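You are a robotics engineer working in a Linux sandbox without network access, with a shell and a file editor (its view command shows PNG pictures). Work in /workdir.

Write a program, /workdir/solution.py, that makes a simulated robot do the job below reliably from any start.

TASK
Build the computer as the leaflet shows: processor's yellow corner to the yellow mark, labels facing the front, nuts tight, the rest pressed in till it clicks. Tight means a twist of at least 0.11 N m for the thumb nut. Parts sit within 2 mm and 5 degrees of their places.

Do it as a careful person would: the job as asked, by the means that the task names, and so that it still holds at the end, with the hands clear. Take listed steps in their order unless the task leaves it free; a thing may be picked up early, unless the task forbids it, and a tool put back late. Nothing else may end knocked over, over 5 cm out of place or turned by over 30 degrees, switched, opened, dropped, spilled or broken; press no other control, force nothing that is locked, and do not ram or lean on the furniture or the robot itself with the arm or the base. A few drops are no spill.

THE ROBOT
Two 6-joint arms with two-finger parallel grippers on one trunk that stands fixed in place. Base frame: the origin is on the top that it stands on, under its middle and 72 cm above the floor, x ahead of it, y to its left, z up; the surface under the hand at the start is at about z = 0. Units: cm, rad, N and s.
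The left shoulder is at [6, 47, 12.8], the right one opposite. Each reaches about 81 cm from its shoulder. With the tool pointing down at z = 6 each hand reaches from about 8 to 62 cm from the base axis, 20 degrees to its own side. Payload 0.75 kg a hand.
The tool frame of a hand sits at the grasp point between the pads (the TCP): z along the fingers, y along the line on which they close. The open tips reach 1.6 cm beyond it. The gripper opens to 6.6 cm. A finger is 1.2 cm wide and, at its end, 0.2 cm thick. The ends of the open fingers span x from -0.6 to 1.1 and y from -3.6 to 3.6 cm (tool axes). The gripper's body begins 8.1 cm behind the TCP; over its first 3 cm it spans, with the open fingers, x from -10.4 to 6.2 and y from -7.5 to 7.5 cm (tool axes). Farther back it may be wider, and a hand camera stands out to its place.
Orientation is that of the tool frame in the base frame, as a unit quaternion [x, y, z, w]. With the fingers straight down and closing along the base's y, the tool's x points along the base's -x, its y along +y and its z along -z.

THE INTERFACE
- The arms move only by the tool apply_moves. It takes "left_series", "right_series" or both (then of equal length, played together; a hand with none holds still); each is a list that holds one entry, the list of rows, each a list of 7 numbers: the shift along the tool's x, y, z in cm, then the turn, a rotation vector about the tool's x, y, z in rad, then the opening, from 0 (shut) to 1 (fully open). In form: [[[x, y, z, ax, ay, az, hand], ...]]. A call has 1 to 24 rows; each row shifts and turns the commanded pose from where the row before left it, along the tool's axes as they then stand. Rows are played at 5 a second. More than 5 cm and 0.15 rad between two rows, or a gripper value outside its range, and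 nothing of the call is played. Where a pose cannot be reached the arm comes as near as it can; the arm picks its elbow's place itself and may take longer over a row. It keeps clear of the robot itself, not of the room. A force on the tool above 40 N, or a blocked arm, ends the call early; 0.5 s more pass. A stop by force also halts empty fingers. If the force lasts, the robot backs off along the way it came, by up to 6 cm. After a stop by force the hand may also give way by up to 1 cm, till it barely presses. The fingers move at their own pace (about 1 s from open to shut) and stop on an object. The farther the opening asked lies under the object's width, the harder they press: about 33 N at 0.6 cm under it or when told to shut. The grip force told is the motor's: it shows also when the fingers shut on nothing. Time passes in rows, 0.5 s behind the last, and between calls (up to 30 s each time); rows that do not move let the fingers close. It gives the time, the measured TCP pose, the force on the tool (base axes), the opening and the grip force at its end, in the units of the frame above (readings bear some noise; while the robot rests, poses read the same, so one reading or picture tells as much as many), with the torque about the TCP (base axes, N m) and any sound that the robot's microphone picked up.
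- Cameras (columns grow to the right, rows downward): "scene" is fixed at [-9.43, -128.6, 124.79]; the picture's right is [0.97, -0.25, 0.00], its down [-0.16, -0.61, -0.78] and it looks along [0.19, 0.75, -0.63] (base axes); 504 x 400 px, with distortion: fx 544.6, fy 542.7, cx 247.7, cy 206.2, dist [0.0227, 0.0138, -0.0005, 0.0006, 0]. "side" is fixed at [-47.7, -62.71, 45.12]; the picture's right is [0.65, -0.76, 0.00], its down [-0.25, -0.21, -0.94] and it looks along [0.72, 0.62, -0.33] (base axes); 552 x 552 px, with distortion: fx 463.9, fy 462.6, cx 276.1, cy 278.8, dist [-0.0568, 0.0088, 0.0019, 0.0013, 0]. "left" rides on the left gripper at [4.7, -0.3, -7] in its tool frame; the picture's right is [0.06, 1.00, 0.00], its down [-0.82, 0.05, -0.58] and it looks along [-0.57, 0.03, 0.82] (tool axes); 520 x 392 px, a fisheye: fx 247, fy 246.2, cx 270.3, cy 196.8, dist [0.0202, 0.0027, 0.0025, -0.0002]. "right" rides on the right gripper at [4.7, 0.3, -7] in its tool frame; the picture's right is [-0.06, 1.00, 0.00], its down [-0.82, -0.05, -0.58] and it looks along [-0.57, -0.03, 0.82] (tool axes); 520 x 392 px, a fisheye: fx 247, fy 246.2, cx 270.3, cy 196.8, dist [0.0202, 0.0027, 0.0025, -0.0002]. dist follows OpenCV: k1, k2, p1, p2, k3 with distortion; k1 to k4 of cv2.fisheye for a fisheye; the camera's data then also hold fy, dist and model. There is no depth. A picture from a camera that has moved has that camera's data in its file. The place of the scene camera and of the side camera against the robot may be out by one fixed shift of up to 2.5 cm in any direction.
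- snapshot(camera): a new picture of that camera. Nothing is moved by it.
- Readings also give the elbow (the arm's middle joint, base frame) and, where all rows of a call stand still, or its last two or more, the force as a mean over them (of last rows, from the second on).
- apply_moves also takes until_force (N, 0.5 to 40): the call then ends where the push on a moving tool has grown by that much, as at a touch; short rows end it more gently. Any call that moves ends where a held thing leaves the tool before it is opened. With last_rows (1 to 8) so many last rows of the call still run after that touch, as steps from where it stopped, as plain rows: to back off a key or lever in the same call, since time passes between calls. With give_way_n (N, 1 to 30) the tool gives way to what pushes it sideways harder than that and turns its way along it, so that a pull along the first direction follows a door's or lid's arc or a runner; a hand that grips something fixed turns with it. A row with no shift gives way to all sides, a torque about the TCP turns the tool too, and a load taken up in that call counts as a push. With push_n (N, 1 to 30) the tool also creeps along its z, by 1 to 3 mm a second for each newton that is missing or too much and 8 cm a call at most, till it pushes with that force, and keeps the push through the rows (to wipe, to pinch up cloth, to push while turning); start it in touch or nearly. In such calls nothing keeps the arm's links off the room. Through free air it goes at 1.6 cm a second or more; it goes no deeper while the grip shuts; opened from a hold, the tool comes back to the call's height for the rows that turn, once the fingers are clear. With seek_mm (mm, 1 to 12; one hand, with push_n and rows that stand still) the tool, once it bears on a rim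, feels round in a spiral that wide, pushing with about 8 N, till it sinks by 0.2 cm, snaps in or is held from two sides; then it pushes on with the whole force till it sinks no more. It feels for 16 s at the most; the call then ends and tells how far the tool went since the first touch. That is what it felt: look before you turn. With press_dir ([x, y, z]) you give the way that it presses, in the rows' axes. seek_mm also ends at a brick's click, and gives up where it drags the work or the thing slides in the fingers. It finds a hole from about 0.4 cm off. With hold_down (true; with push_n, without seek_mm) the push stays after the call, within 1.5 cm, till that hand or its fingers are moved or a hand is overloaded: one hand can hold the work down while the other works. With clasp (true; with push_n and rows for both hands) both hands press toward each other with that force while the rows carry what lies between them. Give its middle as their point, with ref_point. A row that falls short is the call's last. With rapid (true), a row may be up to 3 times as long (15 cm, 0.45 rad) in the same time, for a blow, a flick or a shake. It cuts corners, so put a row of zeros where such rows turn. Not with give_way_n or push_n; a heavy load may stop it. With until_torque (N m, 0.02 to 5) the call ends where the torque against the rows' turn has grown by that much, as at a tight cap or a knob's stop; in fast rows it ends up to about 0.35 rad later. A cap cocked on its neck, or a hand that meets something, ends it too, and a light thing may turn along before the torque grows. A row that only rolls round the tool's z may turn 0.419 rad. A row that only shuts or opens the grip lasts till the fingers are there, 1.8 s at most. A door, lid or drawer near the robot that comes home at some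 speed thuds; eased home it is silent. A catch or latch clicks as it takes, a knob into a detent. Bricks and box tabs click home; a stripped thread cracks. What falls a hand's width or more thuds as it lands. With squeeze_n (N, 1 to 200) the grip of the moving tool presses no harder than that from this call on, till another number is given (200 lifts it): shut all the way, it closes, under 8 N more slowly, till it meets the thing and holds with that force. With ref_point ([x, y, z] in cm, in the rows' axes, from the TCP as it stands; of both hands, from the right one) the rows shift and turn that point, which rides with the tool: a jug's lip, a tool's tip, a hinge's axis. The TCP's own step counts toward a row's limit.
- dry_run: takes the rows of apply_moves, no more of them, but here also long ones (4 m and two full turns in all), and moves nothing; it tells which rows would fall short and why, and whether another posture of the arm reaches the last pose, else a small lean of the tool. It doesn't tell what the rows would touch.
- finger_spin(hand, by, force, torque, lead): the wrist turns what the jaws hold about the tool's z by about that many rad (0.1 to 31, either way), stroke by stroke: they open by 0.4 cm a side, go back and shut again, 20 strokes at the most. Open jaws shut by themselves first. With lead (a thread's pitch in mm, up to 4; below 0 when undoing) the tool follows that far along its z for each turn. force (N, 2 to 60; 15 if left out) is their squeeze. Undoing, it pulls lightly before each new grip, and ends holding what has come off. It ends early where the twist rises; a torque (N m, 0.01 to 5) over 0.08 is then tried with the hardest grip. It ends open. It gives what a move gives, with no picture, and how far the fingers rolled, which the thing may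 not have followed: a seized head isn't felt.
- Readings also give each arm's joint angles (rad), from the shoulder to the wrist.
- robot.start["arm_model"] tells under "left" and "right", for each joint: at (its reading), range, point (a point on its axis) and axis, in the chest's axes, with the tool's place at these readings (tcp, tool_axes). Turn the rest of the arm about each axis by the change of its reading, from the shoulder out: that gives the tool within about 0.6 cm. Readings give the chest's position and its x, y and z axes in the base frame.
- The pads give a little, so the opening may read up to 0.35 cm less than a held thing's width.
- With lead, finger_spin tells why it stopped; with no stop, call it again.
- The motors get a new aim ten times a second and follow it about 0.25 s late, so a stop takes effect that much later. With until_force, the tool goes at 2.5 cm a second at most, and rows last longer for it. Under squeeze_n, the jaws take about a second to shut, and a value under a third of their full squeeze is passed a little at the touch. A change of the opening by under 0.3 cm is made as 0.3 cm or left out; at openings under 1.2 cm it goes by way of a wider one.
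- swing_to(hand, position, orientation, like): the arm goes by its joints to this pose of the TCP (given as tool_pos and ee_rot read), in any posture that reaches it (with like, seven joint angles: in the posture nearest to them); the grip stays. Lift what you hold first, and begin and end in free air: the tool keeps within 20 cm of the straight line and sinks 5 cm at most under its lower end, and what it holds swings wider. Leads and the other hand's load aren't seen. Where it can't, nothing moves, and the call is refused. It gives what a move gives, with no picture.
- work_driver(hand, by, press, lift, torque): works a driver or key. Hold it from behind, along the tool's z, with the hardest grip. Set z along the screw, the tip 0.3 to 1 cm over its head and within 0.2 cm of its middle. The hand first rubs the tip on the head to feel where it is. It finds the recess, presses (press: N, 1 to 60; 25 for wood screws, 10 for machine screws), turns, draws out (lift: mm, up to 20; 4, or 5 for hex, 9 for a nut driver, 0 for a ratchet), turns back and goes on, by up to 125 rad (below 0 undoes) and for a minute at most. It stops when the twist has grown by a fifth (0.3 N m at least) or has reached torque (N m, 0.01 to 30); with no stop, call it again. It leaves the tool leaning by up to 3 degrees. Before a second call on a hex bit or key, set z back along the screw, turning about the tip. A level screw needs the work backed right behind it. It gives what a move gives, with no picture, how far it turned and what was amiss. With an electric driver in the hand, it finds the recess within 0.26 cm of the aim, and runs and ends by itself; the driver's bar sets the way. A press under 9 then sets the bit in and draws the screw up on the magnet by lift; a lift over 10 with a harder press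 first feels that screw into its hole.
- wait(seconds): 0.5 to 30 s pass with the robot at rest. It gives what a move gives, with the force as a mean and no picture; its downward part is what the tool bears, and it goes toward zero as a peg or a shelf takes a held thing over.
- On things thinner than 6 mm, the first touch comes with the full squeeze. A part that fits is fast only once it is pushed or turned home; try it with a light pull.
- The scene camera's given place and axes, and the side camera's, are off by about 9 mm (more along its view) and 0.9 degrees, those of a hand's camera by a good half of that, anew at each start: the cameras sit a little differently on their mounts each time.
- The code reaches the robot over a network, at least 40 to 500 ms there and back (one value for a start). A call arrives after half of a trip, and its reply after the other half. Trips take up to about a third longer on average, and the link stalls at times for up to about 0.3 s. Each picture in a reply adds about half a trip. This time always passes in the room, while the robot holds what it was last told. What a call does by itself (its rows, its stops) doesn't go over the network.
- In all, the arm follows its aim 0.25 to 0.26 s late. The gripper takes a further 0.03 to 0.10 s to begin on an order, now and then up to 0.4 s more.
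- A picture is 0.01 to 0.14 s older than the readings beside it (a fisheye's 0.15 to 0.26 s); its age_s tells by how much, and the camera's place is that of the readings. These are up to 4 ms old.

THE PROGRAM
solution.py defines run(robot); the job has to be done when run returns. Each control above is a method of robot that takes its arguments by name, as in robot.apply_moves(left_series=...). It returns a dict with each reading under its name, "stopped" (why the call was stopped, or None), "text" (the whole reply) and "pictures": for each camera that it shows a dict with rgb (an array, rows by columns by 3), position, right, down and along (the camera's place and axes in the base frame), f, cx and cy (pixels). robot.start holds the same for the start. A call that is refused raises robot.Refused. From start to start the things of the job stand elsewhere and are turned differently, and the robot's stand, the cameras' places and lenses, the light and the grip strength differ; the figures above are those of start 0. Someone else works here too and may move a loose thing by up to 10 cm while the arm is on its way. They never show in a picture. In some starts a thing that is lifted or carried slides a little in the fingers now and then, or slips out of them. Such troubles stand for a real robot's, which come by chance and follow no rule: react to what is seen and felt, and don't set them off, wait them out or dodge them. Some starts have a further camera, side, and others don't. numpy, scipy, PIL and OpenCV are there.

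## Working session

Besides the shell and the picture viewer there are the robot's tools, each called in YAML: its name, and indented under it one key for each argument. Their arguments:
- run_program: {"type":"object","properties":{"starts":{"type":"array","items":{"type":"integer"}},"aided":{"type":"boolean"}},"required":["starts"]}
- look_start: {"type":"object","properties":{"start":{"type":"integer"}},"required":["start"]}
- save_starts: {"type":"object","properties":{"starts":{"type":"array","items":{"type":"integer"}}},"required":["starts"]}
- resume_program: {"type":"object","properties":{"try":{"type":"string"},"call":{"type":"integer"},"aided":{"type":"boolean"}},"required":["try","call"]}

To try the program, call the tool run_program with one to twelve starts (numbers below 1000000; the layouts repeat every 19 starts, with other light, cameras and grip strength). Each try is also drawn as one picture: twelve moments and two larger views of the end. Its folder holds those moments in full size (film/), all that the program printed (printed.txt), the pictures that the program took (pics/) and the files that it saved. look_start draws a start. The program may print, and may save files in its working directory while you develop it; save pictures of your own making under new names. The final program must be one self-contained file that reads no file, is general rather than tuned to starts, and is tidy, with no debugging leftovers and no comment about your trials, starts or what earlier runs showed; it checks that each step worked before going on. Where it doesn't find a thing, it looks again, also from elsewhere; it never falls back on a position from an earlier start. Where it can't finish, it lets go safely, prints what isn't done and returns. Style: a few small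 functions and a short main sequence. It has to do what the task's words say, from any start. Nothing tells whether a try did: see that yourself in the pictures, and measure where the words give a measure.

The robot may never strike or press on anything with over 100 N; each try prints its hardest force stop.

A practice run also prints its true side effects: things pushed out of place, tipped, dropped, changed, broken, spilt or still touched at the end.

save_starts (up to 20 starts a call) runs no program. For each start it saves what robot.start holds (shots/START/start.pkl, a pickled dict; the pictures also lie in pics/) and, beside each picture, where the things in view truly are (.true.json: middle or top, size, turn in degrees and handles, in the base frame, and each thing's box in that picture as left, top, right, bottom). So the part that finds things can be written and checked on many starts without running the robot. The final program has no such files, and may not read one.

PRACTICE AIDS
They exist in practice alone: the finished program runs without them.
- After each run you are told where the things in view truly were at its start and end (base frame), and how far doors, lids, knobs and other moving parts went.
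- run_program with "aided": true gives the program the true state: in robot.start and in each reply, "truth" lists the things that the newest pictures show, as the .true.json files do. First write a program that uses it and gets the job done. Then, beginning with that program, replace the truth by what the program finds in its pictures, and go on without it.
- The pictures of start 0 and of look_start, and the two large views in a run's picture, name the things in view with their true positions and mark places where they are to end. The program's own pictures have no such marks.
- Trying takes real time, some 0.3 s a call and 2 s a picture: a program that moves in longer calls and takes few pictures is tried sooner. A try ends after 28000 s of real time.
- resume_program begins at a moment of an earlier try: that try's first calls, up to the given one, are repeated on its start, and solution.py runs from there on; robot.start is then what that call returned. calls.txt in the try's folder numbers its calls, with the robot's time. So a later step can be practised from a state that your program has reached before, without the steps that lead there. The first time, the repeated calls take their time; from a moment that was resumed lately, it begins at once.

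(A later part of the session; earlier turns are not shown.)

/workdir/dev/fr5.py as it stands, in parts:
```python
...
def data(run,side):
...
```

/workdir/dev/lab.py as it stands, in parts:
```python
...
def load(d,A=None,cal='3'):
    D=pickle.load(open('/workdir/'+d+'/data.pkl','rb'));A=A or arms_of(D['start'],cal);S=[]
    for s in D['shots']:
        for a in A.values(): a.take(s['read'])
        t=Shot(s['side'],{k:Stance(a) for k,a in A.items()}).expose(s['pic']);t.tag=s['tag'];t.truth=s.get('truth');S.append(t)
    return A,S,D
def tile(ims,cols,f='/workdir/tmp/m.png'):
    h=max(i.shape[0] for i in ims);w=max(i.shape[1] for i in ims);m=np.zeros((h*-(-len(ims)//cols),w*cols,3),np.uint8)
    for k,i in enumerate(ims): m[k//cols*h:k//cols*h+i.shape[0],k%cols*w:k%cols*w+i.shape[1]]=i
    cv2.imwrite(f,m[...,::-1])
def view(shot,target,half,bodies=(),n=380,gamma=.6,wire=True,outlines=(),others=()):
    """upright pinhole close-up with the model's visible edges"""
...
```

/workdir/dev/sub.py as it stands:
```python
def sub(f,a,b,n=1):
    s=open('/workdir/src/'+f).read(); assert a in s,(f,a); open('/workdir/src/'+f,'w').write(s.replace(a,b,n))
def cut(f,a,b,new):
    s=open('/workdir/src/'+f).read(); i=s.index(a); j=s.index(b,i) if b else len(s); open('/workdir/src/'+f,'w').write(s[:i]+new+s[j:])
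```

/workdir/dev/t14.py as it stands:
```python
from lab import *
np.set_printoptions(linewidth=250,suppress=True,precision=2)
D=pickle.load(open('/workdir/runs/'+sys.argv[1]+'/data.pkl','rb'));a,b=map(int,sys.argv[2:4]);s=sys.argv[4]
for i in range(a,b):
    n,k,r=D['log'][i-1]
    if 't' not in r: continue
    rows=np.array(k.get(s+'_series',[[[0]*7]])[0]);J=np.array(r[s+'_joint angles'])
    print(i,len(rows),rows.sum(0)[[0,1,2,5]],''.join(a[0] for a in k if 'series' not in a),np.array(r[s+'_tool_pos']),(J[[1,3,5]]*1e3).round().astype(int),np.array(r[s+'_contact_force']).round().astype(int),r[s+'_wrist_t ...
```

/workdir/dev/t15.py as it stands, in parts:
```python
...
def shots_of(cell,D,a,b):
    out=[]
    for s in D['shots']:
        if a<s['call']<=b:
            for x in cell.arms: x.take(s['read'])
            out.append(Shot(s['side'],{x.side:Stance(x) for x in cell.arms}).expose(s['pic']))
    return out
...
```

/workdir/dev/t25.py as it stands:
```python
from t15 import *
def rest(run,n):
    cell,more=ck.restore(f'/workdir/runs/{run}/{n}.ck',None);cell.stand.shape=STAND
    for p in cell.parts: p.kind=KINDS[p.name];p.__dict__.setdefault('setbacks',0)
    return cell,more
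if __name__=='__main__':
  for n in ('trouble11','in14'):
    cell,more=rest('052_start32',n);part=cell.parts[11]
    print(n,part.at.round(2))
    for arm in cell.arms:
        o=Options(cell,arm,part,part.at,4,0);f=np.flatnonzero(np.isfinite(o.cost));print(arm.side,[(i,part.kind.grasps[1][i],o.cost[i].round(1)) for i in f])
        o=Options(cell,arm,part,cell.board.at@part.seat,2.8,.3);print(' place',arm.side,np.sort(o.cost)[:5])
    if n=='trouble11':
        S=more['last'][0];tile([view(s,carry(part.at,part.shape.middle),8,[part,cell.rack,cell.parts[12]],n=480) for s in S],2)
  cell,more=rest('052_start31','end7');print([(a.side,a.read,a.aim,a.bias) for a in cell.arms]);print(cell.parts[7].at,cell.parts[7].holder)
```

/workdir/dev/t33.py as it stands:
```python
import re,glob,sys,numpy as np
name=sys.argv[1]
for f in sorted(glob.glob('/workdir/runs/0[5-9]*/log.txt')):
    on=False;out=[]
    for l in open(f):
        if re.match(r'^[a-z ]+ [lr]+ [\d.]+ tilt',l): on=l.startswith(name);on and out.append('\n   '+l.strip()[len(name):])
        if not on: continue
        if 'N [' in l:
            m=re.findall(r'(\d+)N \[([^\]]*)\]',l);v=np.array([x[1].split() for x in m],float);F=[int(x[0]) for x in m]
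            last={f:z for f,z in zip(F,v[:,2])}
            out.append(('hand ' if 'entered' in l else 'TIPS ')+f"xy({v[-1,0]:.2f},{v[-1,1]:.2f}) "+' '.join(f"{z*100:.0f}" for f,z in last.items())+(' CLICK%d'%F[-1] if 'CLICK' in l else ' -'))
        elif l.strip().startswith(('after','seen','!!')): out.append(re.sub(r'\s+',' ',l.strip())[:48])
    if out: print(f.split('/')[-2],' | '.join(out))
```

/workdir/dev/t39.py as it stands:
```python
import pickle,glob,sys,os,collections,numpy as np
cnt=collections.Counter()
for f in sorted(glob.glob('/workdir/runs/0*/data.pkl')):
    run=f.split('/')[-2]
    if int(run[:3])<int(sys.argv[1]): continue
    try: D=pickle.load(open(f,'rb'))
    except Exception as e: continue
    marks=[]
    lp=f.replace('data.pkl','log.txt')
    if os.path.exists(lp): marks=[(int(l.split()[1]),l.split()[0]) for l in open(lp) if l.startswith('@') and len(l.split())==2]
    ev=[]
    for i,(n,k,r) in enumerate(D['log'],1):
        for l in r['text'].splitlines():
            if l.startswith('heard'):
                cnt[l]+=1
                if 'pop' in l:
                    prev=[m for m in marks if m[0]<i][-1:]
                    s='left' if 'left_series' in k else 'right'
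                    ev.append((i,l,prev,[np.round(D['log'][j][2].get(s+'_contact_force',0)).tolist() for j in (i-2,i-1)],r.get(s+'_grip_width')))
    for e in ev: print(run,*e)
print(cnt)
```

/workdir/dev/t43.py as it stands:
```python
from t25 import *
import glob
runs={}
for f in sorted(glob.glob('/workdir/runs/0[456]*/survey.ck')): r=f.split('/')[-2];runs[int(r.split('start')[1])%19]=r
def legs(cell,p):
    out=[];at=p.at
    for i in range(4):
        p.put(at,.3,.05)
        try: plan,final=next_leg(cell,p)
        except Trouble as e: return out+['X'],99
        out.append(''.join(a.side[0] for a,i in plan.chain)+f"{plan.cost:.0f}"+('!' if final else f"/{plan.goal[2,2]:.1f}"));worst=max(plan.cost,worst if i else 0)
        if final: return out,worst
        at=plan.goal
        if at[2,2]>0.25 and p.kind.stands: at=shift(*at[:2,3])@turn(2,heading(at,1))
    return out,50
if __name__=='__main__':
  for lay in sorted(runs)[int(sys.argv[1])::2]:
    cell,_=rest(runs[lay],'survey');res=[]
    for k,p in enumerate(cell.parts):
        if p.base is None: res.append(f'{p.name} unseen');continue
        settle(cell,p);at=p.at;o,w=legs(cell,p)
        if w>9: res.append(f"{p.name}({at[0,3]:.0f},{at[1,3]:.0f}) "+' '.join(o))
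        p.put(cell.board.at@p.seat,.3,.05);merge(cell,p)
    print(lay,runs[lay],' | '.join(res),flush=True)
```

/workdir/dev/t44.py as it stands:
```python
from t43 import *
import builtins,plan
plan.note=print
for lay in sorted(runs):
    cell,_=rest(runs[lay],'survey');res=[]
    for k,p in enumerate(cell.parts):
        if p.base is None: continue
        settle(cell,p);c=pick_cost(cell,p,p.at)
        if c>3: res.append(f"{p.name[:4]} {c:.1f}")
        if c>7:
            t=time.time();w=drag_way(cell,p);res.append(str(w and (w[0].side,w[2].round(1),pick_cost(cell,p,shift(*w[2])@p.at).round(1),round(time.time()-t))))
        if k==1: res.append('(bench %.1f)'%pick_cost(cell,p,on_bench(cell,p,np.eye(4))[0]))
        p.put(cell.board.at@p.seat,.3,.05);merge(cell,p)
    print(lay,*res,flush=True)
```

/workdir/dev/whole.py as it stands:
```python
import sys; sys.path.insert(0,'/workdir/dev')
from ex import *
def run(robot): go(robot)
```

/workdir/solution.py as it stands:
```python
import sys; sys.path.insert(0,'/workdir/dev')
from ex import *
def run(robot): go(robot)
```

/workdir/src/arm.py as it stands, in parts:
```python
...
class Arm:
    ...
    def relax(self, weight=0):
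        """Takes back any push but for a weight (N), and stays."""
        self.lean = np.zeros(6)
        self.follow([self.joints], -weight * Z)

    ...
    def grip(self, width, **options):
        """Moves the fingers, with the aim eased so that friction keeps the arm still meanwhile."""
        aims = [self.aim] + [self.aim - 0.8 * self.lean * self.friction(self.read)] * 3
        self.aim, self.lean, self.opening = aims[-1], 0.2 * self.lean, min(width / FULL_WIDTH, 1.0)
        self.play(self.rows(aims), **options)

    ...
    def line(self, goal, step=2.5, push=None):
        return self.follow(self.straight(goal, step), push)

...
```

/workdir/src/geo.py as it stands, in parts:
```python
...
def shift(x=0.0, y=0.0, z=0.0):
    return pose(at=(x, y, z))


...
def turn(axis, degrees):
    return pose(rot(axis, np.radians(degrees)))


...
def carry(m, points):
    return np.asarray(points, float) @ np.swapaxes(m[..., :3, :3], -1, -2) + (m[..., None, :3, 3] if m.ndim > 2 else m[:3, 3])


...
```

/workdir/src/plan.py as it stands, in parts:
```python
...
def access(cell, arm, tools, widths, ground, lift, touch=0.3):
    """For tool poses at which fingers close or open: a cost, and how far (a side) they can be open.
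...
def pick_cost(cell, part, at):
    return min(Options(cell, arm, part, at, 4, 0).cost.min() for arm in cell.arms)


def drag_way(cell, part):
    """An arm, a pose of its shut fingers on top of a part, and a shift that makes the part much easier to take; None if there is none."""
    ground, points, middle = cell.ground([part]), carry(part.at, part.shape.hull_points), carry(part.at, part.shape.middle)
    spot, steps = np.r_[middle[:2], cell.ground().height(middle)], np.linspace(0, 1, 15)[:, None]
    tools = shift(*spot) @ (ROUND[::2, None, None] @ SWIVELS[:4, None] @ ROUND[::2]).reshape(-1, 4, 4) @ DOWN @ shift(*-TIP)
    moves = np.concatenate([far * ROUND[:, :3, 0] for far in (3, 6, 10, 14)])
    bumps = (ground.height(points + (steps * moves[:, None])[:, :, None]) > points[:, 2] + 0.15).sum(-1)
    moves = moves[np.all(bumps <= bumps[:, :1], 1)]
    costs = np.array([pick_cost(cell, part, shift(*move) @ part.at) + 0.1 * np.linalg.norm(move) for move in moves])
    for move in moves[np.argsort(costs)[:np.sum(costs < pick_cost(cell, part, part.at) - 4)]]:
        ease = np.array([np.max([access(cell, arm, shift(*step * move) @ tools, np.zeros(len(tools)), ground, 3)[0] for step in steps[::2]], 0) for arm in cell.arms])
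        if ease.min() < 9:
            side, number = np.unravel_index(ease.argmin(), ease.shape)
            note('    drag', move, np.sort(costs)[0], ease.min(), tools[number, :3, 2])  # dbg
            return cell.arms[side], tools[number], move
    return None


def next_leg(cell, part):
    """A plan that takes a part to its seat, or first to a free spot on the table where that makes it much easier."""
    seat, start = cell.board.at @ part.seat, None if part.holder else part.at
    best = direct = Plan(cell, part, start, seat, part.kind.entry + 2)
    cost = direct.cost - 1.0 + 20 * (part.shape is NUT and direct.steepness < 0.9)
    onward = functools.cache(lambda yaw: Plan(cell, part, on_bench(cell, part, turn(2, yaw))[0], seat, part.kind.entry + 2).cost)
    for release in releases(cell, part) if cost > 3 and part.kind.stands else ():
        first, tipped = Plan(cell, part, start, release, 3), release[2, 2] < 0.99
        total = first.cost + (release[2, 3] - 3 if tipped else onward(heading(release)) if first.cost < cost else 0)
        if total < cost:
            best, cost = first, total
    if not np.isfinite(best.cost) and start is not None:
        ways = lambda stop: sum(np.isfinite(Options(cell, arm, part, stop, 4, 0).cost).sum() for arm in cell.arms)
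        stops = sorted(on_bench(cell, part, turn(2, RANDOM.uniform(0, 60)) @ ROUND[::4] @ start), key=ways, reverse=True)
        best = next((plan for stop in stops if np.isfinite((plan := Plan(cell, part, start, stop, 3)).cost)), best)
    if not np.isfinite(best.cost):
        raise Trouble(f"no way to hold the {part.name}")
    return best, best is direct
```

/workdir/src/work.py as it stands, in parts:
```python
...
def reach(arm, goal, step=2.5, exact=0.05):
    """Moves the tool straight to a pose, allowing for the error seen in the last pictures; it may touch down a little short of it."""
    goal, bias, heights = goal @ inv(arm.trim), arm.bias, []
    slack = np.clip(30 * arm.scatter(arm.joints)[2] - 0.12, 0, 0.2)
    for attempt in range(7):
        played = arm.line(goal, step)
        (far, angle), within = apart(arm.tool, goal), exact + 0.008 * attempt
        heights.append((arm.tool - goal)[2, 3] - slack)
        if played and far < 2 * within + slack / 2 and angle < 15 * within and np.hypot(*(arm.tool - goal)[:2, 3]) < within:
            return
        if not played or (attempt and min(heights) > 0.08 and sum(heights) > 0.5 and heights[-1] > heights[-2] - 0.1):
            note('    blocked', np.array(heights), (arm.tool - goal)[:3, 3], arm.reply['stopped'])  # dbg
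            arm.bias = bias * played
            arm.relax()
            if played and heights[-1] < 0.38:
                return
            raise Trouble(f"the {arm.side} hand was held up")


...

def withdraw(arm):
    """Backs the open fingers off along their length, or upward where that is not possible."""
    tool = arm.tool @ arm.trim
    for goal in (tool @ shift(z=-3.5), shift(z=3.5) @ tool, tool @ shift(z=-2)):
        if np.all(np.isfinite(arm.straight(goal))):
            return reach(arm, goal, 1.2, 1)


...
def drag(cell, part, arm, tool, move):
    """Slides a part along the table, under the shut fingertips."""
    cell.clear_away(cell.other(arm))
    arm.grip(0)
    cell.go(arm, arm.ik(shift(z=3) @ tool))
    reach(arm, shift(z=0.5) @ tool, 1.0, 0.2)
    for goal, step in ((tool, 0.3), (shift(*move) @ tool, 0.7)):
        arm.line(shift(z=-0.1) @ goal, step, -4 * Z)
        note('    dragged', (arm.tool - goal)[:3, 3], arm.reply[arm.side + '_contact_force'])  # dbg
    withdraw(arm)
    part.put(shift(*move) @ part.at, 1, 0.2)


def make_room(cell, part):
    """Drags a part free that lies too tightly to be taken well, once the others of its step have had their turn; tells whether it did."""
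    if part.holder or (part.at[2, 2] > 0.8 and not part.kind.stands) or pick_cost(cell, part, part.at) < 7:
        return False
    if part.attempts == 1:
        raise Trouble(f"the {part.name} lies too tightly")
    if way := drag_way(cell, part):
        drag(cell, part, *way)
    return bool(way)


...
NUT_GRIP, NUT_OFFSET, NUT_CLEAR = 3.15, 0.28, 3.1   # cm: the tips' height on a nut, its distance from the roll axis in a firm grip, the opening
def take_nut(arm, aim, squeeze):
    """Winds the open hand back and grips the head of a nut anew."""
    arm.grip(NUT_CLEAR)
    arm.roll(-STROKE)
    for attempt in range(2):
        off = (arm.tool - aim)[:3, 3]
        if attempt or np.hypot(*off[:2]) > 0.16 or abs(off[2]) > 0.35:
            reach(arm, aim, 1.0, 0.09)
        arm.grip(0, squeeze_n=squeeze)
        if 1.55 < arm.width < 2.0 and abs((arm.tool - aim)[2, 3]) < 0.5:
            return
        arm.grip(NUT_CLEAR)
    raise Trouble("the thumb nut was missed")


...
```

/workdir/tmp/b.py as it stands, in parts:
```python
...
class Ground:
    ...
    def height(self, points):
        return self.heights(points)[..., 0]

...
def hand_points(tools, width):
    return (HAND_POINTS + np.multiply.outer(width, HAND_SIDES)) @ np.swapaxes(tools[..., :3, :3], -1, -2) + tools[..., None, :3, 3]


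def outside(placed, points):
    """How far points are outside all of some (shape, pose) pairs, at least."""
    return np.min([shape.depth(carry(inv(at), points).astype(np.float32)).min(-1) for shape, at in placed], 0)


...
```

```bash
cd /workdir/dev; python t14.py 061_start95 1317 1328 left | cut -c1-220; python t39.py 60; cat v8.py; grep -n "drag\|@trouble11\|@over11" ../runs/061_start104/log.txt | cut -c1-100;  python t14.py 061_start104 1345 1400 left | cut -c1-160 | awk '$2>0' | head -60
```

```text
1318 3 [-0.05  0.18  1.32 -0.  ]  [31.42 14.37  8.48] [ 312 1646 1257] [ 1 -2  4] -0.09 1.52 
1319 2 [-0.19 -0.29 -0.44 -0.  ]  [31.42 14.34  8.45] [ 318 1641 1264] [-5  5 -1] 0.02 1.52 
1320 2 [-0.07  0.15  0.35 -0.  ]  [31.45 14.34  8.45] [ 318 1641 1264] [0 0 2] -0.09 1.52 
1321 2 [ 0.17 -0.02  0.38  0.01]  [31.4  14.3   8.27] [ 321 1641 1262] [0 0 4] -0.02 1.52 
1322 2 [ 0.01  0.46  0.6  -0.  ]  [31.38 14.3   8.03] [ 325 1644 1257] [ 6 -8 12] -0.07 1.52 
1323 2 [-0.05  0.01  0.18 -0.  ]  [31.38 14.3   7.92] [ 323 1649 1250] [ 2 -3 13] -0.14 1.52 
1324 2 [ 0.12 -0.47 -1.02  0.01]  [31.38 14.3   7.94] [ 323 1649 1250] [ 5 -5  3] -0.08 1.52 
1325 3 [ 0.   -0.   -0.02 -0.  ]  [31.39 14.28  7.93] [ 323 1649 1248] [ 5 -5  1] -0.12 3.31 
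1326 4 [-0.17 -0.37 -4.56 -0.  ]  [31.78 14.18 11.57] [ 286 1576 1347] [ 0 -1 -8] 0.05 3.31 
1327 3 [ 0.17  0.04  0.33 -0.  ]  [31.8  14.2  11.71] [ 286 1573 1351] [ 6 -7  0] -0.03 6.59 
061_start95 1325 heard: pop [(1317, '@over12')] [[5.0, -5.0, 3.0], [5.0, -5.0, 1.0]] 3.31
Counter({'heard: snap': 72, 'heard: pop': 1})
from lab import *
D=pickle.load(open('/workdir/runs/'+sys.argv[1]+'/data.pkl','rb'));B=int(os.environ.get('B',0));a,b=map(int,sys.argv[2:4]);ims=[]
for s in D['shots']:
    if a<=s['call']+B<=b and (len(sys.argv)<5 or s['side']==sys.argv[4]):
        im=np.ascontiguousarray((255*(s['pic']['rgb']/255.)**.7).astype(np.uint8)[::-1,::-1]);cv2.putText(im,f"{s['call']+B} {s['side']}",(2,14),0,.5,(255,255,0),1);ims.append(im)
print(len(ims));tile(ims[:6],3)
200:@trouble11 1295
215:    drag [ 0. 14.  0.] 1.4204785202252352 1.2034138075881164 [-0.09 -0.15 -0.98]
216:    dragged [-0.14  0.08 -0.06] [6.7, -4.6, 12.7]
217:    dragged [-0.23  0.3  -0.74] [15.0, -7.9, -2.4]
224:    drag [ 0. 10.  0.] 1.0121874706609724 0.7654648701224603 [-0.15 -0.09 -0.98]
225:    dragged [-0.06  0.1  -0.04] [15.4, -11.0, 6.1]
226:    dragged [-0.31  0.36 -1.07] [16.4, -8.7, -4.1]
237:@over11 1492
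1345 3 [ 0.    0.01 -0.01 -0.  ]  [36.76 13.54  8.37] [ 482 1388 1407] [ 1 -2  1] 0.02 3.23 
1346 4 [ 0.17 -0.35 -4.71  0.01]  [37.53 13.58 11.91] [ 466 1293 1511] [ 2 -3 -7] 0.05 3.23 
1347 1 [0 0 0 0]  [37.56 13.54 12.12] [ 463 1290 1513] [ 3 -3 -5] 0.07 3.23 
1348 1 [0 0 0 0]  [37.59 13.54 12.2 ] [ 463 1290 1513] [ 4 -4 -4] 0.04 3.23 
1349 3 [-0.03  0.05  0.54 -0.  ]  [37.6  13.55 12.22] [ 461 1290 1513] [ 5 -4  0] -0.01 6.6 
1350 13 [-9.04 -0.88  3.51  0.63]  [48.01  7.16 10.01] [ 621 1145 1096] [-12   9   0] -0.14 6.6 
1351 1 [0 0 0 0] s [48.03  7.14 10.02] [ 621 1143 1096] [-11   9   0] -0.1 6.6 
1353 24 [-2.28  0.16  1.2   2.64]  [48.1   4.19  9.88] [ 874  641 1470] [-6  6  1] -0.07 6.6 
1354 3 [-0.04  0.09  0.3   0.12]  [48.11  3.91  9.49] [ 894  616 1477] [ 8 -6  3] -0.03 6.6 
1355 1 [0 0 0 0] s [48.12  3.91  9.42] [ 895  618 1475] [ 7 -5  3] -0.06 6.6 
1357 3 [ 0.06 -0.04 -0.42 -0.  ]  [48.08  3.93  9.85] [ 894  604 1491] [-15  14  -4] 0.08 0.0 
1358 5 [-1.36 -3.28  3.56 -0.24]  [46.84  6.36  5.86] [ 902  721 1510] [ 5 -5  4] -0.09 0.0 
1359 4 [ 0.23 -0.14  2.52  0.01]  [46.85  6.12  3.73] [ 916  764 1447] [0 0 4] -0.08 0.0 
1360 3 [ 0.18 -0.39  1.19 -0.  ]  [46.84  6.11  3.2 ] [ 913  787 1421] [ 7 -5 13] -0.1 0.0 
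1361 21 [  0.83 -13.33  -4.37  -0.02]  [46.91 20.13  2.47] [ 599 1396 1182] [15 -8 -2] -0.12 0.0 
1362 4 [ 0.05  0.33 -3.85  0.  ]  [47.09 20.68  5.88] [ 550 1361 1265] [ 1 -1 -7] 0.1 0.0 
1363 3 [-0.16 -0.11  0.5  -0.  ]  [47.12 20.71  5.92] [ 550 1360 1267] [ 2 -1 -4] -0.01 6.6 
1364 24 [-1.81 -3.08 -5.19 -2.64]  [42.53 20.62 11.74] [ 393 1400 1408] [11 -7 -2] 0.02 6.6 
1365 23 [ 4.84 -2.4   4.25 -1.92]  [43.02 19.09  8.23] [ 478 1386 1354] [-9  6  1] 0.05 6.6 
1366 1 [0 0 0 0] s [43.04 19.08  8.24] [ 478 1386 1354] [-8  6  0] 0.07 6.6 
1368 14 [-2.02 -5.04 -2.28 -0.88]  [47.61 22.57  9.64] [ 433 1408 1234] [12 -7 -1] -0.04 6.6 
1369 1 [0 0 0 0] s [47.6  22.57  9.66] [ 433 1408 1234] [12 -6 -1] -0.08 6.6 
1371 13 [ -5.88  -9.62 -12.67   0.72]  [54.27 38.85 16.82] [ 593 1157 1693] [-11  -2  -1] 0.2 6.6 
1372 1 [0 0 0 0] s [54.27 38.85 16.82] [ 593 1157 1695] [-11  -2  -2] 0.18 6.6 
1374 24 [ 9.99 -0.35 12.88  1.53]  [44.79 25.09 12.97] [ 590 1073 1834] [-4  2  2] 0.03 6.6 
1375 11 [ 0.87 -4.8  -1.43  0.69]  [41.91 20.67 13.51] [ 599 1087 1854] [-2  2  2] -0.15 6.6 
1376 1 [0 0 0 0] s [41.9  20.68 13.49] [ 600 1087 1854] [-3  2  2] -0.09 6.6 
1378 8 [11.82  1.81  2.95  0.26]  [36.86 32.12 14.4 ] [ 106 1752 1487] [12 -4  1] -0.1 6.6 
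1379 1 [0 0 0 0] s [36.85 32.12 14.4 ] [ 106 1752 1487] [12 -3  1] -0.07 6.6 
1381 24 [-24.82  13.72   4.41   1.35]  [44.92  5.23  8.07] [ 799  850 1436] [-8 10  1] 0.07 6.6 
1382 1 [0 0 0 0] s [44.93  5.23  8.06] [ 799  848 1435] [-8  9  0] 0.13 6.6 
1384 24 [ 10.5    0.85 -10.    -1.82]  [47.3  18.06 16.41] [ 222 1587  899] [12 -8  0] -0.15 6.6 
1385 5 [ 2.9   1.27  5.27 -0.01]  [47.39 18.09 11.58] [ 271 1686  756] [ 2 -1  5] -0.14 6.6 
1386 1 [0 0 0 0] s [47.38 18.1  11.55] [ 271 1686  756] [1 0 5] -0.1 6.6 
1388 3 [-0.36 -0.19 -0.3   0.  ]  [47.49 18.16 11.45] [ 272 1688  747] [-3  2 -2] 0.15 0.0 
1389 24 [-6.36 -1.61  8.76  2.36]  [46.95  9.9   6.1 ] [ 850  810 1548] [-16  13  -2] 0.11 0.0 
1390 4 [ 0.46 -0.84  2.92 -0.01]  [46.88 10.16  3.46] [ 874  852 1501] [ 2 -1  4] -0.07 0.0 
1391 2 [ 0.2   0.13 -0.5  -0.01]  [47.03 10.13  3.5 ] [ 881  840 1506] [-17  12  -1] 0.06 0.0 
1392 2 [-0.   -0.2   0.04  0.  ]  [47.03 10.15  3.28] [ 873  862 1485] [ 15 -11   6] -0.07 0.0 
1393 16 [ 0.47 -9.86 -1.35 -0.01]  [46.89 20.25  2.2 ] [ 665 1290 1316] [16 -9 -4] -0.02 0.0 
1394 4 [-0.05  0.16 -3.54  0.01]  [47.37 20.62  5.36] [ 637 1227 1410] [ 2 -1 -7] 0.11 0.0 
1395 3 [-0.1  -0.12  0.77 -0.  ]  [47.34 20.67  5.4 ] [ 637 1225 1414] [-4  1 -2] 0.09 6.6 
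1396 24 [ 1.16  0.61 -3.67 -1.76]  [48.56 22.98  8.05] [ 367 1672  916] [13 -5 -3] -0.22 6.6 
1397 6 [ 0.41  0.59 -0.88 -0.31]  [48.83 23.9   8.49] [ 319 1749  827] [14 -4 -3] -0.26 6.6 
1398 1 [0 0 0 0] s [48.83 23.9   8.5 ] [ 319 1751  827] [13 -4 -2] -0.24 6.6 
```

```bash
cd /workdir/dev; cp ../src/plan.py ../tmp/plan_drag.py; cp ../src/work.py ../tmp/work_drag.py; cat > e.py <<'EOF'
from sub import *
cut('plan.py','def drag_way(','def next_leg(','''def nudge_way(cell, part):
    """An arm, the spread and pose of its fingertips behind a part, and a push that makes the part much easier to take; None if there is none."""
    ground, points, middle = cell.ground([part]), carry(part.at, part.shape.hull_points), carry(part.at, part.shape.middle)
    steps, moves = np.linspace(0, 1, 15)[:, None], np.concatenate([far * ROUND[:, :3, 0] for far in (3, 6, 10, 14)])
    bumps = (ground.height(points + (steps * moves[:, None])[:, :, None]) > points[:, 2] + 0.15).sum(-1)
    moves, leans = moves[np.all(bumps <= bumps[:, :1], 1)], (ROUND[::2, None] @ SWIVELS[:5] @ inv(ROUND[::2, None])).reshape(-1, 1, 4, 4)
    costs = np.array([pick_cost(cell, part, shift(*move) @ part.at) + 0.1 * np.linalg.norm(move) for move in moves])
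    for move in moves[np.argsort(costs)[:np.sum(costs < pick_cost(cell, part, part.at) - 4)]]:
        facing = shift(*middle[:2], points[:, 2].min() + 0.2) @ turn(2, np.degrees(np.arctan2(move[1], move[0])))
        outline = carry(inv(facing), points)
        spread, behind = 0.4 * np.ptp(outline[:, 1]), outline[:, 0].min() - 1.3
        tools = (facing @ shift(x=behind) @ leans @ TWOFOLD @ DOWN @ shift(*-TIP)).reshape(-1, 4, 4)
        ease = np.array([np.max([access(cell, arm, shift(*step * move) @ tools, np.full(len(tools), spread), ground, 3)[0] for step in steps[::2]], 0)
                         for arm in cell.arms]) + 20 * (outside([(part.shape, part.at)], hand_points(tools, spread)).min(1) < 0.2)
        note('    nudge', move, ease.min())  # dbg
        if ease.min() < 10:
            side, number = np.unravel_index(ease.argmin(), ease.shape)
            note('    nudge', move, np.sort(costs)[0], ease.min(), tools[number, :3, 2])  # dbg
            return cell.arms[side], spread, tools[number], move
    return None


''')
EOF
python e.py; sed -i 's/drag_way/nudge_way/; s/w\[2\]/w[3]/g; s/^for lay in sorted(runs):/for lay in (0,2,3,9,13):/' t44.py;  python t44.py 2>&1 | cut -c1-220
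```

```text
    nudge [-0.78 -2.9   0.  ] inf
    nudge [-1.5 -2.6  0. ] inf
    nudge [-0. -3.  0.] inf
    nudge [-0. -6.  0.] inf
    nudge [-1.55 -5.8   0.  ] inf
    nudge [-3.  -5.2  0. ] inf
    nudge [ -0. -10.   0.] inf
    nudge [-2.59 -9.66  0.  ] inf
    nudge [-4.24 -4.24  0.  ] inf
    nudge [ -0. -14.   0.] inf
    nudge [-5.2 -3.   0. ] inf
    nudge [-5.   -8.66  0.  ] inf
    nudge [-2.12 -2.12  0.  ] inf
    nudge [ -3.62 -13.52   0.  ] inf
    nudge [-7.07 -7.07  0.  ] inf
    nudge [ -7.   -12.12   0.  ] inf
    nudge [-9.9 -9.9  0. ] inf
    nudge [-2.6 -1.5  0. ] inf
0 (bench 5.2) netw inf None
2 (bench 5.5) netw 6.3
    nudge [-2.12 -2.12  0.  ] inf
    nudge [-2.6 -1.5  0. ] inf
    nudge [-3.  -5.2  0. ] inf
    nudge [-4.24 -4.24  0.  ] inf
    nudge [-5.2 -3.   0. ] inf
    nudge [-5.   -8.66  0.  ] inf
    nudge [-5.8  -1.55  0.  ] inf
    nudge [-7.07 -7.07  0.  ] inf
    nudge [ -7.   -12.12   0.  ] inf
    nudge [-2.9  -0.78  0.  ] inf
    nudge [-8.66 -5.    0.  ] inf
    nudge [-9.9 -9.9  0. ] inf
    nudge [-3.  0.  0.] inf
    nudge [-2.9   0.78  0.  ] inf
3 (bench 5.2) netw 11.2 None
    nudge [2.59 9.66 0.  ] inf
    nudge [ -0. -14.   0.] inf
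    nudge [ -0. -10.   0.] inf
    nudge [1.55 5.8  0.  ] inf
    nudge [0. 6. 0.] inf
    nudge [ 0. 14.  0.] inf
    nudge [ 0. 10.  0.] inf
    nudge [2.12 2.12 0.  ] inf
    nudge [1.5 2.6 0. ] inf
    nudge [2.6 1.5 0. ] inf
    nudge [3.  5.2 0. ] inf
    nudge [ 1.5 -2.6  0. ] inf
    nudge [ 2.12 -2.12  0.  ] inf
    nudge [ 2.6 -1.5  0. ] inf
    nudge [ 1.55 -5.8   0.  ] inf
    nudge [0.78 2.9  0.  ] inf
9 (bench 5.2) netw inf None
    nudge [5.2 3.  0. ] inf
    nudge [4.24 4.24 0.  ] inf
    nudge [3.  5.2 0. ] inf
    nudge [0.78 2.9  0.  ] inf
    nudge [1.55 5.8  0.  ] inf
    nudge [0. 3. 0.] inf
    nudge [1.5 2.6 0. ] inf
    nudge [0. 6. 0.] inf
    nudge [-0.78  2.9   0.  ] inf
    nudge [-1.55  5.8   0.  ] inf
    nudge [5.   8.66 0.  ] inf
    nudge [7.07 7.07 0.  ] inf
    nudge [8.66 5.   0.  ] inf
    nudge [9.66 2.59 0.  ] 10.102622165462227
    nudge [-3.   5.2  0. ] inf
    nudge [2.12 2.12 0.  ] inf
    nudge [-4.24  4.24  0.  ] inf
    nudge [12.12  7.    0.  ] inf
    nudge [13.52  3.62  0.  ] 10.102622165462227
    nudge [14.  0.  0.] 5.350454277650083
    nudge [14.  0.  0.] 0.6410042992505598 5.350454277650083 [ 0.   -0.17 -0.98]
13 (bench 5.2) netw inf ('left', array([14.,  0.,  0.]), np.float64(0.0), 12)
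```

```bash
cd /workdir/dev; cp ../tmp/plan_drag.py ../src/plan.py; cat > t46.py <<'EOF'
from t25 import *
run='061_start104';cell,_=rest(run,'in12');D=pickle.load(open(f'/workdir/runs/{run}/data.pkl','rb'))
S=shots_of(cell,D,1350,1403);print(len(S))
tile([view(s,(47,11,0.5),11,[cell.board],n=330) for s in [S[i] for i in (0,1,7,8,-2,-1)]],3)
EOF
python t46.py
```

```text
11
```

View /workdir/tmp/m.png

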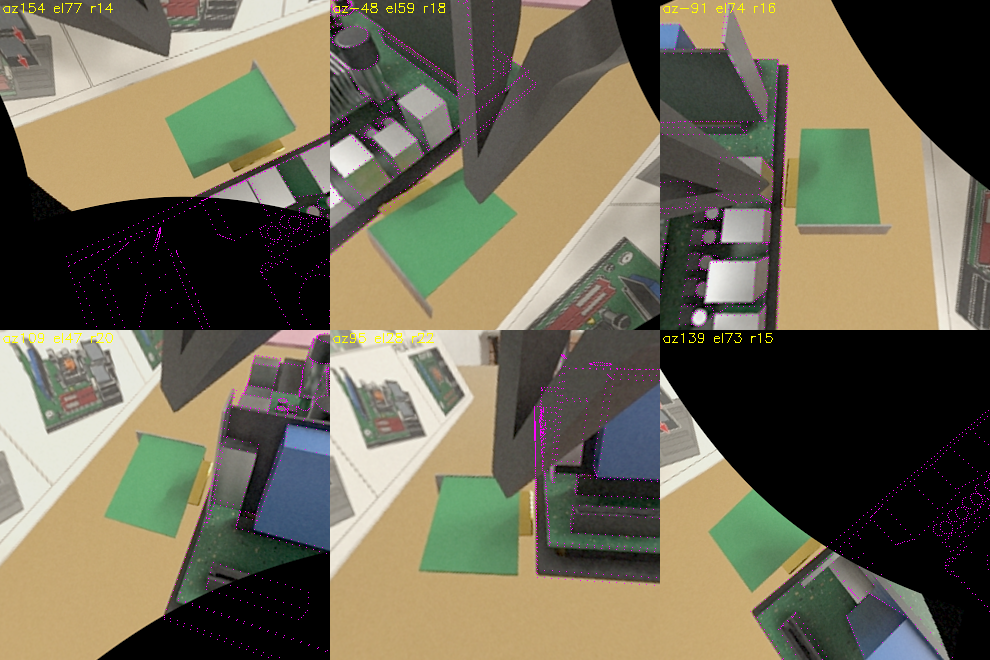

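```bash
cd /workdir/dev; cat > e.py <<'EOF'
from sub import *
sub('work.py','''        arm.line(shift(z=-0.1) @ goal, step, -4 * Z)''','''        arm.line(shift(z=-0.1) @ goal, step, -8 * Z)''')
sub('work.py','''    withdraw(arm)
    part.put(shift(*move) @ part.at, 1, 0.2)''','''    arm.relax()
    withdraw(arm)
    part.put(shift(*0.7 * move) @ part.at, 1, 0.2)''')
sub('work.py','''    """Winds the open hand back and grips the head of a nut anew."""
    arm.grip(NUT_CLEAR)
''','''    """Winds the open hand back, high enough to clear the heat sink, and grips the head of a nut anew."""
    arm.grip(NUT_CLEAR)
    if (arm.tool - aim)[2, 3] < -0.24:
        arm.line(shift(z=0.3) @ arm.tool)
''')
EOF
python e.py; cp whole.py ../solution.py
```

```text
(no output)
```

run_program:
  starts: [86,87,88,91]

```text
start 86: the program ran to its end; ended at 2915 s after 1677 calls; force stops 0; side effects: none; picture: runs/062_start86/film.png
truly, at the start (base frame, cm): processor middle [30.9, -19.4, 1.5], turned -20.0 degrees; heat sink middle [52.6, -29.0, 1.8], turned -45.0 degrees; thumb nut middle [37.1, -18.5, 2.6], turned -100.0 degrees; thumb nut middle [36.5, -22.0, 2.6], turned -100.0 degrees; thumb nut middle [35.9, -25.4, 2.6], turned -100.0 degrees; thumb nut middle [32.9, -38.1, 1.0], turned -130.0 degrees; cooling fan middle [27.8, -31.7, 1.4], turned 151.0 degrees; memory stick middle [31.3, 36.2, 2.3], turned -33.0 degrees; memory stick middle [28.9, 32.4, 2.3], turned -33.0 degrees; graphics card middle [36.8, 44.7, 4.1], turned -123.0 degrees; network card middle [28.6, 42.2, 1.0], turned 158.0 degrees; disk drive middle [38.5, -33.5, 5.6], turned -100.0 degrees; disk drive middle [43.0, -34.4, 5.6], turned -100.0 degrees; coin cell middle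 [29.9, -24.1, 1.5], turned -100.0 degrees; beeper middle [13.7, -27.8, 0.6], turned 64.0 degrees; mainboard frame middle [33.8, 4.0, 2.5], turned -90.0 degrees
truly, at the end (base frame, cm): processor middle [35.4, 4.9, 2.5], turned -90.0 degrees; heat sink middle [35.4, 5.0, 4.4], turned -90.0 degrees; thumb nut middle [38.4, 9.6, 5.3], turned -65.0 degrees; thumb nut middle [32.3, 0.2, 5.3], turned 175.0 degrees; thumb nut middle [32.4, 9.6, 5.3], turned 18.0 degrees; thumb nut middle [38.3, 0.2, 5.3], turned 139.0 degrees; cooling fan middle [35.4, 5.0, 6.5], turned 0.0 degrees; memory stick middle [25.7, 5.4, 3.9], turned -90.0 degrees; memory stick middle [28.0, 5.4, 3.9], turned -90.0 degrees; graphics card middle [35.6, 14.7, 5.9], turned -90.0 degrees; network card middle [39.4, 18.5, 5.5], turned -90.0 degrees; disk drive middle [29.5, -6.8, 6.6], turned -90.0 degrees; disk drive middle [37.5, -6.8, 6.6], turned -90.0 degrees; coin cell middle [27.1, 17.0, 2.4], turned 170.0 degrees; beeper middle [25.6, 14.0, 2.6], turned -101.0 degrees; card holder middle [32.8, 38.5, 1.3], turned -123.0 degrees
unseen ['beeper']
processor: trying again, as the processor was missed
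memory stick: trying again, as the memory stick did not go in
real 1283

start 87: the program ran to its end; ended at 2780 s after 1504 calls; force stops 0; side effects: none; picture: runs/062_start87/film.png
truly, at the start (base frame, cm): processor middle [21.2, -18.5, 1.5], turned -11.0 degrees; heat sink middle [43.5, -27.0, 1.8], turned -63.0 degrees; thumb nut middle [27.3, -15.7, 1.5], turned -37.0 degrees; thumb nut middle [27.2, -20.2, 2.6], turned -91.0 degrees; thumb nut middle [27.1, -23.7, 2.6], turned -91.0 degrees; thumb nut middle [27.0, -27.2, 2.6], turned -91.0 degrees; cooling fan middle [10.3, 5.2, 0.8], turned -104.0 degrees; memory stick middle [31.7, 32.9, 2.3], turned -27.0 degrees; memory stick middle [29.7, 28.9, 2.3], turned -27.0 degrees; graphics card middle [36.2, 42.0, 4.1], turned -117.0 degrees; network card middle [30.8, 39.9, 2.9], turned -94.0 degrees; disk drive middle [30.9, -31.3, 5.6], turned -91.0 degrees; disk drive middle [35.5, -31.4, 5.6], turned -91.0 degrees; coin cell middle [21.0, -23.3, 1.5], turned -91.0 degrees; beeper middle [17.3, -42.0, 0.6], turned -127.0 degrees; mainboard frame middle [33.8, 4.0, 2.5], turned -90.0 degrees
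truly, at the end (base frame, cm): processor middle [35.4, 4.5, 2.5], turned -91.0 degrees; heat sink middle [35.5, 4.6, 4.4], turned -90.0 degrees; thumb nut middle [38.5, 9.2, 5.3], turned -6.0 degrees; thumb nut middle [32.4, -0.2, 5.3], turned -34.0 degrees; thumb nut middle [32.5, 9.2, 5.3], turned 18.0 degrees; thumb nut middle [38.4, -0.2, 5.3], turned 2.0 degrees; cooling fan middle [35.5, 4.6, 6.5], turned 0.0 degrees; memory stick middle [25.8, 5.0, 3.9], turned -90.0 degrees; memory stick middle [28.0, 5.0, 4.0], turned -91.0 degrees; graphics card middle [35.7, 14.3, 5.9], turned -91.0 degrees; network card middle [39.5, 18.1, 5.5], turned -90.0 degrees; disk drive middle [29.5, -7.1, 6.6], turned -91.0 degrees; disk drive middle [37.5, -7.2, 6.6], turned -91.0 degrees; coin cell middle [27.1, 16.6, 2.4], turned -63.0 degrees; beeper middle [25.7, 13.6, 2.6], turned -159.0 degrees; card holder middle [32.9, 35.4, 1.3], turned -117.0 degrees
unseen []
memory stick: trying again, as the memory stick did not go in
memory stick: trying again, as the memory stick did not go in
memory stick: trying again, as the memory stick did not go in
real 1250

start 88: the program ran to its end; ended at 2550 s after 1458 calls; force stops 0; side effects: none; picture: runs/062_start88/film.png
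truly, at the start (base frame, cm): processor middle [28.2, -18.7, 1.5], turned -8.0 degrees; heat sink middle [25.1, -43.2, 1.7], turned 26.0 degrees; thumb nut middle [34.4, -15.2, 1.5], turned 58.0 degrees; thumb nut middle [34.2, -20.0, 2.6], turned -88.0 degrees; thumb nut middle [34.4, -23.5, 2.6], turned -88.0 degrees; thumb nut middle [34.5, -27.0, 2.6], turned -88.0 degrees; cooling fan middle [9.2, -29.5, 0.8], turned 159.0 degrees; memory stick middle [38.1, 35.6, 2.3], turned -8.0 degrees; memory stick middle [37.4, 31.2, 2.3], turned -8.0 degrees; graphics card middle [39.5, 45.7, 4.1], turned -98.0 degrees; network card middle [15.8, 19.3, 0.4], turned 160.0 degrees; disk drive middle [38.7, -30.8, 5.6], turned -88.0 degrees; disk drive middle [43.3, -30.6, 5.6], turned -88.0 degrees; coin cell middle [28.3, -23.5, 1.5], turned -88.0 degrees; beeper middle [52.1, -38.3, 0.6], turned 45.0 degrees; mainboard frame middle [33.8, 4.0, 2.5], turned -90.0 degrees
truly, at the end (base frame, cm): processor middle [35.4, 4.8, 2.5], turned -90.0 degrees; heat sink middle [35.5, 4.8, 4.4], turned -90.0 degrees; thumb nut middle [38.5, 9.5, 5.3], turned 5.0 degrees; thumb nut middle [32.4, 0.1, 5.3], turned -118.0 degrees; thumb nut middle [32.5, 9.5, 5.3], turned -125.0 degrees; thumb nut middle [38.4, 0.1, 5.3], turned -87.0 degrees; cooling fan middle [35.5, 4.8, 6.5], turned 0.0 degrees; memory stick middle [25.8, 5.3, 4.0], turned -90.0 degrees; memory stick middle [28.0, 5.3, 3.9], turned -90.0 degrees; graphics card middle [35.7, 14.6, 5.9], turned -90.0 degrees; network card middle [39.4, 18.5, 5.5], turned -90.0 degrees; disk drive middle [29.6, -6.9, 6.6], turned -90.0 degrees; disk drive middle [37.6, -6.9, 6.6], turned -90.0 degrees; coin cell middle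 [27.1, 16.9, 2.4], turned 171.0 degrees; beeper middle [25.7, 13.9, 2.6], turned 74.0 degrees; card holder middle [38.5, 38.5, 1.3], turned -98.0 degrees
unseen []
heat sink: trying again, as the heat sink did not go in
memory stick: trying again, as the memory stick did not go in
real 1150

start 91: the program ran to its end; ended at 2815 s after 1419 calls; force stops 0; side effects: none; picture: runs/062_start91/film.png
truly, at the start (base frame, cm): processor middle [21.1, -24.5, 1.5], turned -12.0 degrees; heat sink middle [51.8, -32.7, 1.7], turned 179.0 degrees; thumb nut middle [27.2, -22.6, 2.6], turned -92.0 degrees; thumb nut middle [27.1, -26.1, 2.6], turned -92.0 degrees; thumb nut middle [27.0, -29.6, 2.6], turned -92.0 degrees; thumb nut middle [25.6, -41.8, 1.5], turned -152.0 degrees; cooling fan middle [39.0, -24.0, 1.4], turned 1.0 degrees; memory stick middle [29.5, 30.8, 2.3], turned 9.0 degrees; memory stick middle [30.2, 26.3, 2.3], turned 9.0 degrees; graphics card middle [28.0, 40.8, 4.1], turned -81.0 degrees; network card middle [52.8, 23.7, 0.4], turned -122.0 degrees; disk drive middle [30.8, -37.2, 5.6], turned -92.0 degrees; disk drive middle [35.4, -37.4, 5.6], turned -92.0 degrees; coin cell middle [20.9, -29.3, 1.5], turned -92.0 degrees; beeper middle [5.5, -9.0, 0.6], turned 59.0 degrees; mainboard frame middle [28.8, -1.0, 2.5], turned -90.0 degrees
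truly, at the end (base frame, cm): heat sink middle [30.5, -0.3, 4.4], turned -89.0 degrees; thumb nut middle [33.4, 4.4, 5.3], turned 90.0 degrees; thumb nut middle [27.4, -5.0, 5.3], turned -110.0 degrees; thumb nut middle [27.4, 4.4, 5.3], turned 4.0 degrees; thumb nut middle [33.4, -5.0, 5.3], turned 34.0 degrees; cooling fan middle [30.5, -0.3, 6.5], turned 91.0 degrees; memory stick middle [20.8, 0.1, 3.9], turned -90.0 degrees; memory stick middle [23.0, 0.1, 3.9], turned -90.0 degrees; graphics card middle [30.5, 9.5, 5.9], turned -90.0 degrees; network card middle [34.3, 13.4, 5.5], turned -89.0 degrees; disk drive middle [24.6, -12.0, 6.6], turned -90.0 degrees; disk drive middle [32.6, -12.0, 6.6], turned -90.0 degrees; coin cell middle [21.9, 11.7, 2.4], turned 144.0 degrees; beeper middle [20.5, 8.7, 2.6], turned 113.0 degrees; card holder middle [28.9, 33.7, 1.3], turned -82.0 degrees; parts holder middle [28.4, -31.2, 1.3], turned -92.0 degrees
unseen []
heat sink: trying again, as the heat sink did not go in
real 1274
```

```bash
cd /workdir/dev; python t33.py "memory stick" | tail -17 | cut -c1-250; sed -n '/@in8/,/@in10/p' ../runs/062_start87/log.txt | grep -E "lined|entered|after" | sed 's/  */ /g' | cut -c1-330; python t33.py "heat sink" | tail -8 | cut -c1-250
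```

```text
062_start86 
    l 0.1 tilt 0 | hand xy(-0.05,-0.04) 99 65 55 46 8 CLICK16 | 
    l 0.5 tilt 0 | hand xy(-0.00,0.01) 72 48 34 31 21 20 20 19 - | after [ 0. 0.01 0.26 -0.35 -0.1 -0.14] | !! the memory stick did not go in ['', ''] | 
    l 0.4 tilt 2 | hand xy(-0.06,0.02) 114 80 75 43 31 30 24 -13 CLICK28
062_start87 
    l 0.0 tilt 0 | hand xy(0.09,0.03) 105 100 50 42 42 42 42 26 - | after [ 0.11 -0. 0.39 0.1 -0.25 0.09] | !! the memory stick did not go in ['', ''] | 
    l 0.0 tilt 1 | hand xy(0.05,0.02) 93 46 42 41 39 38 38 34 - | after [ 0.11 -0.03 0.41 -0.17 -0.08 0.03] | !! the memory stick did not go in ['', ''] | 
    l 0.0 tilt 1 | hand xy(0.05,0.07) 87 57 44 32 31 31 30 25 - | after [ 0.04 0.03 0.2 -0.12 -0.14 -0.05] | !! the memory stick did not go in ['', ''] | 
    l 0.0 tilt 2 | hand xy(-0.03,-0.02) 102 62 43 42 7 CLICK16 | 
    l 0.4 tilt 0 | hand xy(-0.05,-0.01) 92 69 43 5 CLICK12
062_start88 
    l 0.0 tilt 0 | hand xy(0.05,0.06) 91 61 44 37 32 32 31 29 - | after [ 0.04 -0.01 0.28 -0.49 0.37 0.07] | !! the memory stick did not go in ['', ''] | 
    l 0.0 tilt 1 | hand xy(-0.03,-0.01) 98 52 46 5 CLICK12 | 
    l 0.4 tilt 0 | hand xy(-0.04,0.04) 92 75 49 6 CLICK12
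062_start91 
    l 0.0 tilt 0 | hand xy(-0.05,-0.00) 92 71 55 12 CLICK12 | 
    l 0.4 tilt 0 | hand xy(0.02,0.02) 125 64 42 40 31 31 22 20 -
 lined 1 [ 0.03 -0.03 0.04] [-0.5 -0.2 -0.1]
 entered [0.06 0.05 1.02] 0N [0.06 0.03 1.05] 4N [0.11 0.03 1. ] 8N [0.14 0.01 0.72] 8N [0.09 0.05 0.51] 8N [0.12 0.04 0.5 ] 12N [0.11 0.04 0.42] 16N [0.1 0.05 0.42] 20N [0.1 0.04 0.42] 24N [0.1 0.04 0.42] 28N [0.08 0.04 0.27] 28N [0.09 0.03 0.26] 
 after [ 0.11 -0. 0.39 0.1 -0.25 0.09]
 lined 1 [ 0.02 0.01 -0.09] [-0. 0.2 -0.2]
 entered [ 0.04 -0. 1.01] 0N [0.08 0. 0.93] 4N [ 0.03 -0. 0.58] 4N [0.07 0.01 0.46] 4N [0.08 0.01 0.46] 8N [0.07 0.02 0.42] 12N [0.08 0.02 0.41] 16N [0.06 0.02 0.39] 20N [0.05 0.04 0.38] 24N [0.05 0.03 0.38] 28N [0.05 0.02 0.34] 
 after [ 0.11 -0.03 0.41 -0.17 -0.08 0.03]
 lined 1 [ 0.01 0.01 -0.08] [-0.5 0.1 0.1]
 entered [0.08 0.03 0.92] 0N [0.07 0.03 0.87] 4N [0.05 0.02 0.64] 4N [0.04 0.03 0.57] 8N [0.07 0.05 0.45] 8N [0.07 0.04 0.44] 12N [0.03 0.06 0.33] 12N [0.04 0.05 0.32] 16N [0.03 0.05 0.31] 20N [0.02 0.05 0.31] 24N [0.02 0.05 0.3 ] 28N [0.05 0.07 0.25] 
 after [ 0.04 0.03 0.2 -0.12 -0.14 -0.05]
 lined 2 [ 0.01 -0.05 0.05] [-0.2 -0.1 0.2]
 entered [-0.03 0.06 1.08] 0N [-0.02 -0.04 1.02] 4N [ 0. -0.04 0.82] 4N [ 0.03 -0.03 0.67] 4N [ 0.03 -0.03 0.62] 8N [ 0.02 -0.01 0.44] 8N [ 0.04 -0.03 0.43] 12N [ 0.01 -0. 0.42] 16N [-0.03 -0.02 0.07] CLICK 
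 lined 1 [0.01 0. 0.01] [-0.4 -0.5 0.1]
 entered [ 0.11 -0.21 1.23] entered [-0.01 0.07 1. ] 0N [-0.04 0.01 0.92] 4N [-0.02 -0.01 0.78] 4N [-0.05 0.02 0.69] 8N [-0.05 -0.01 0.47] 8N [-0.05 -0.01 0.43] 12N [-0.05 -0.01 0.05] CLICK 
062_start87 
    r 0.9 tilt 20 | hand xy(0.05,0.06) -3 -3 - | seen [0.07 0.05 2.24]
062_start88 
    r 1.8 tilt 10 | hand xy(0.04,-0.00) 123 101 - | !! the heat sink did not go in ['', ''] | 
    r 1.3 tilt 10 | hand xy(-0.01,-0.03) 73 -7 - | seen [ 0.05 -0.28 1.16]
062_start91 
    r 0.0 tilt 0 | hand xy(0.05,-0.10) 110 108 - | !! the heat sink did not go in ['', ''] | 
    r 0.1 tilt 0 | hand xy(-0.02,0.02) 65 -3 - | seen [ 0.09 -0.21 3.49]
```

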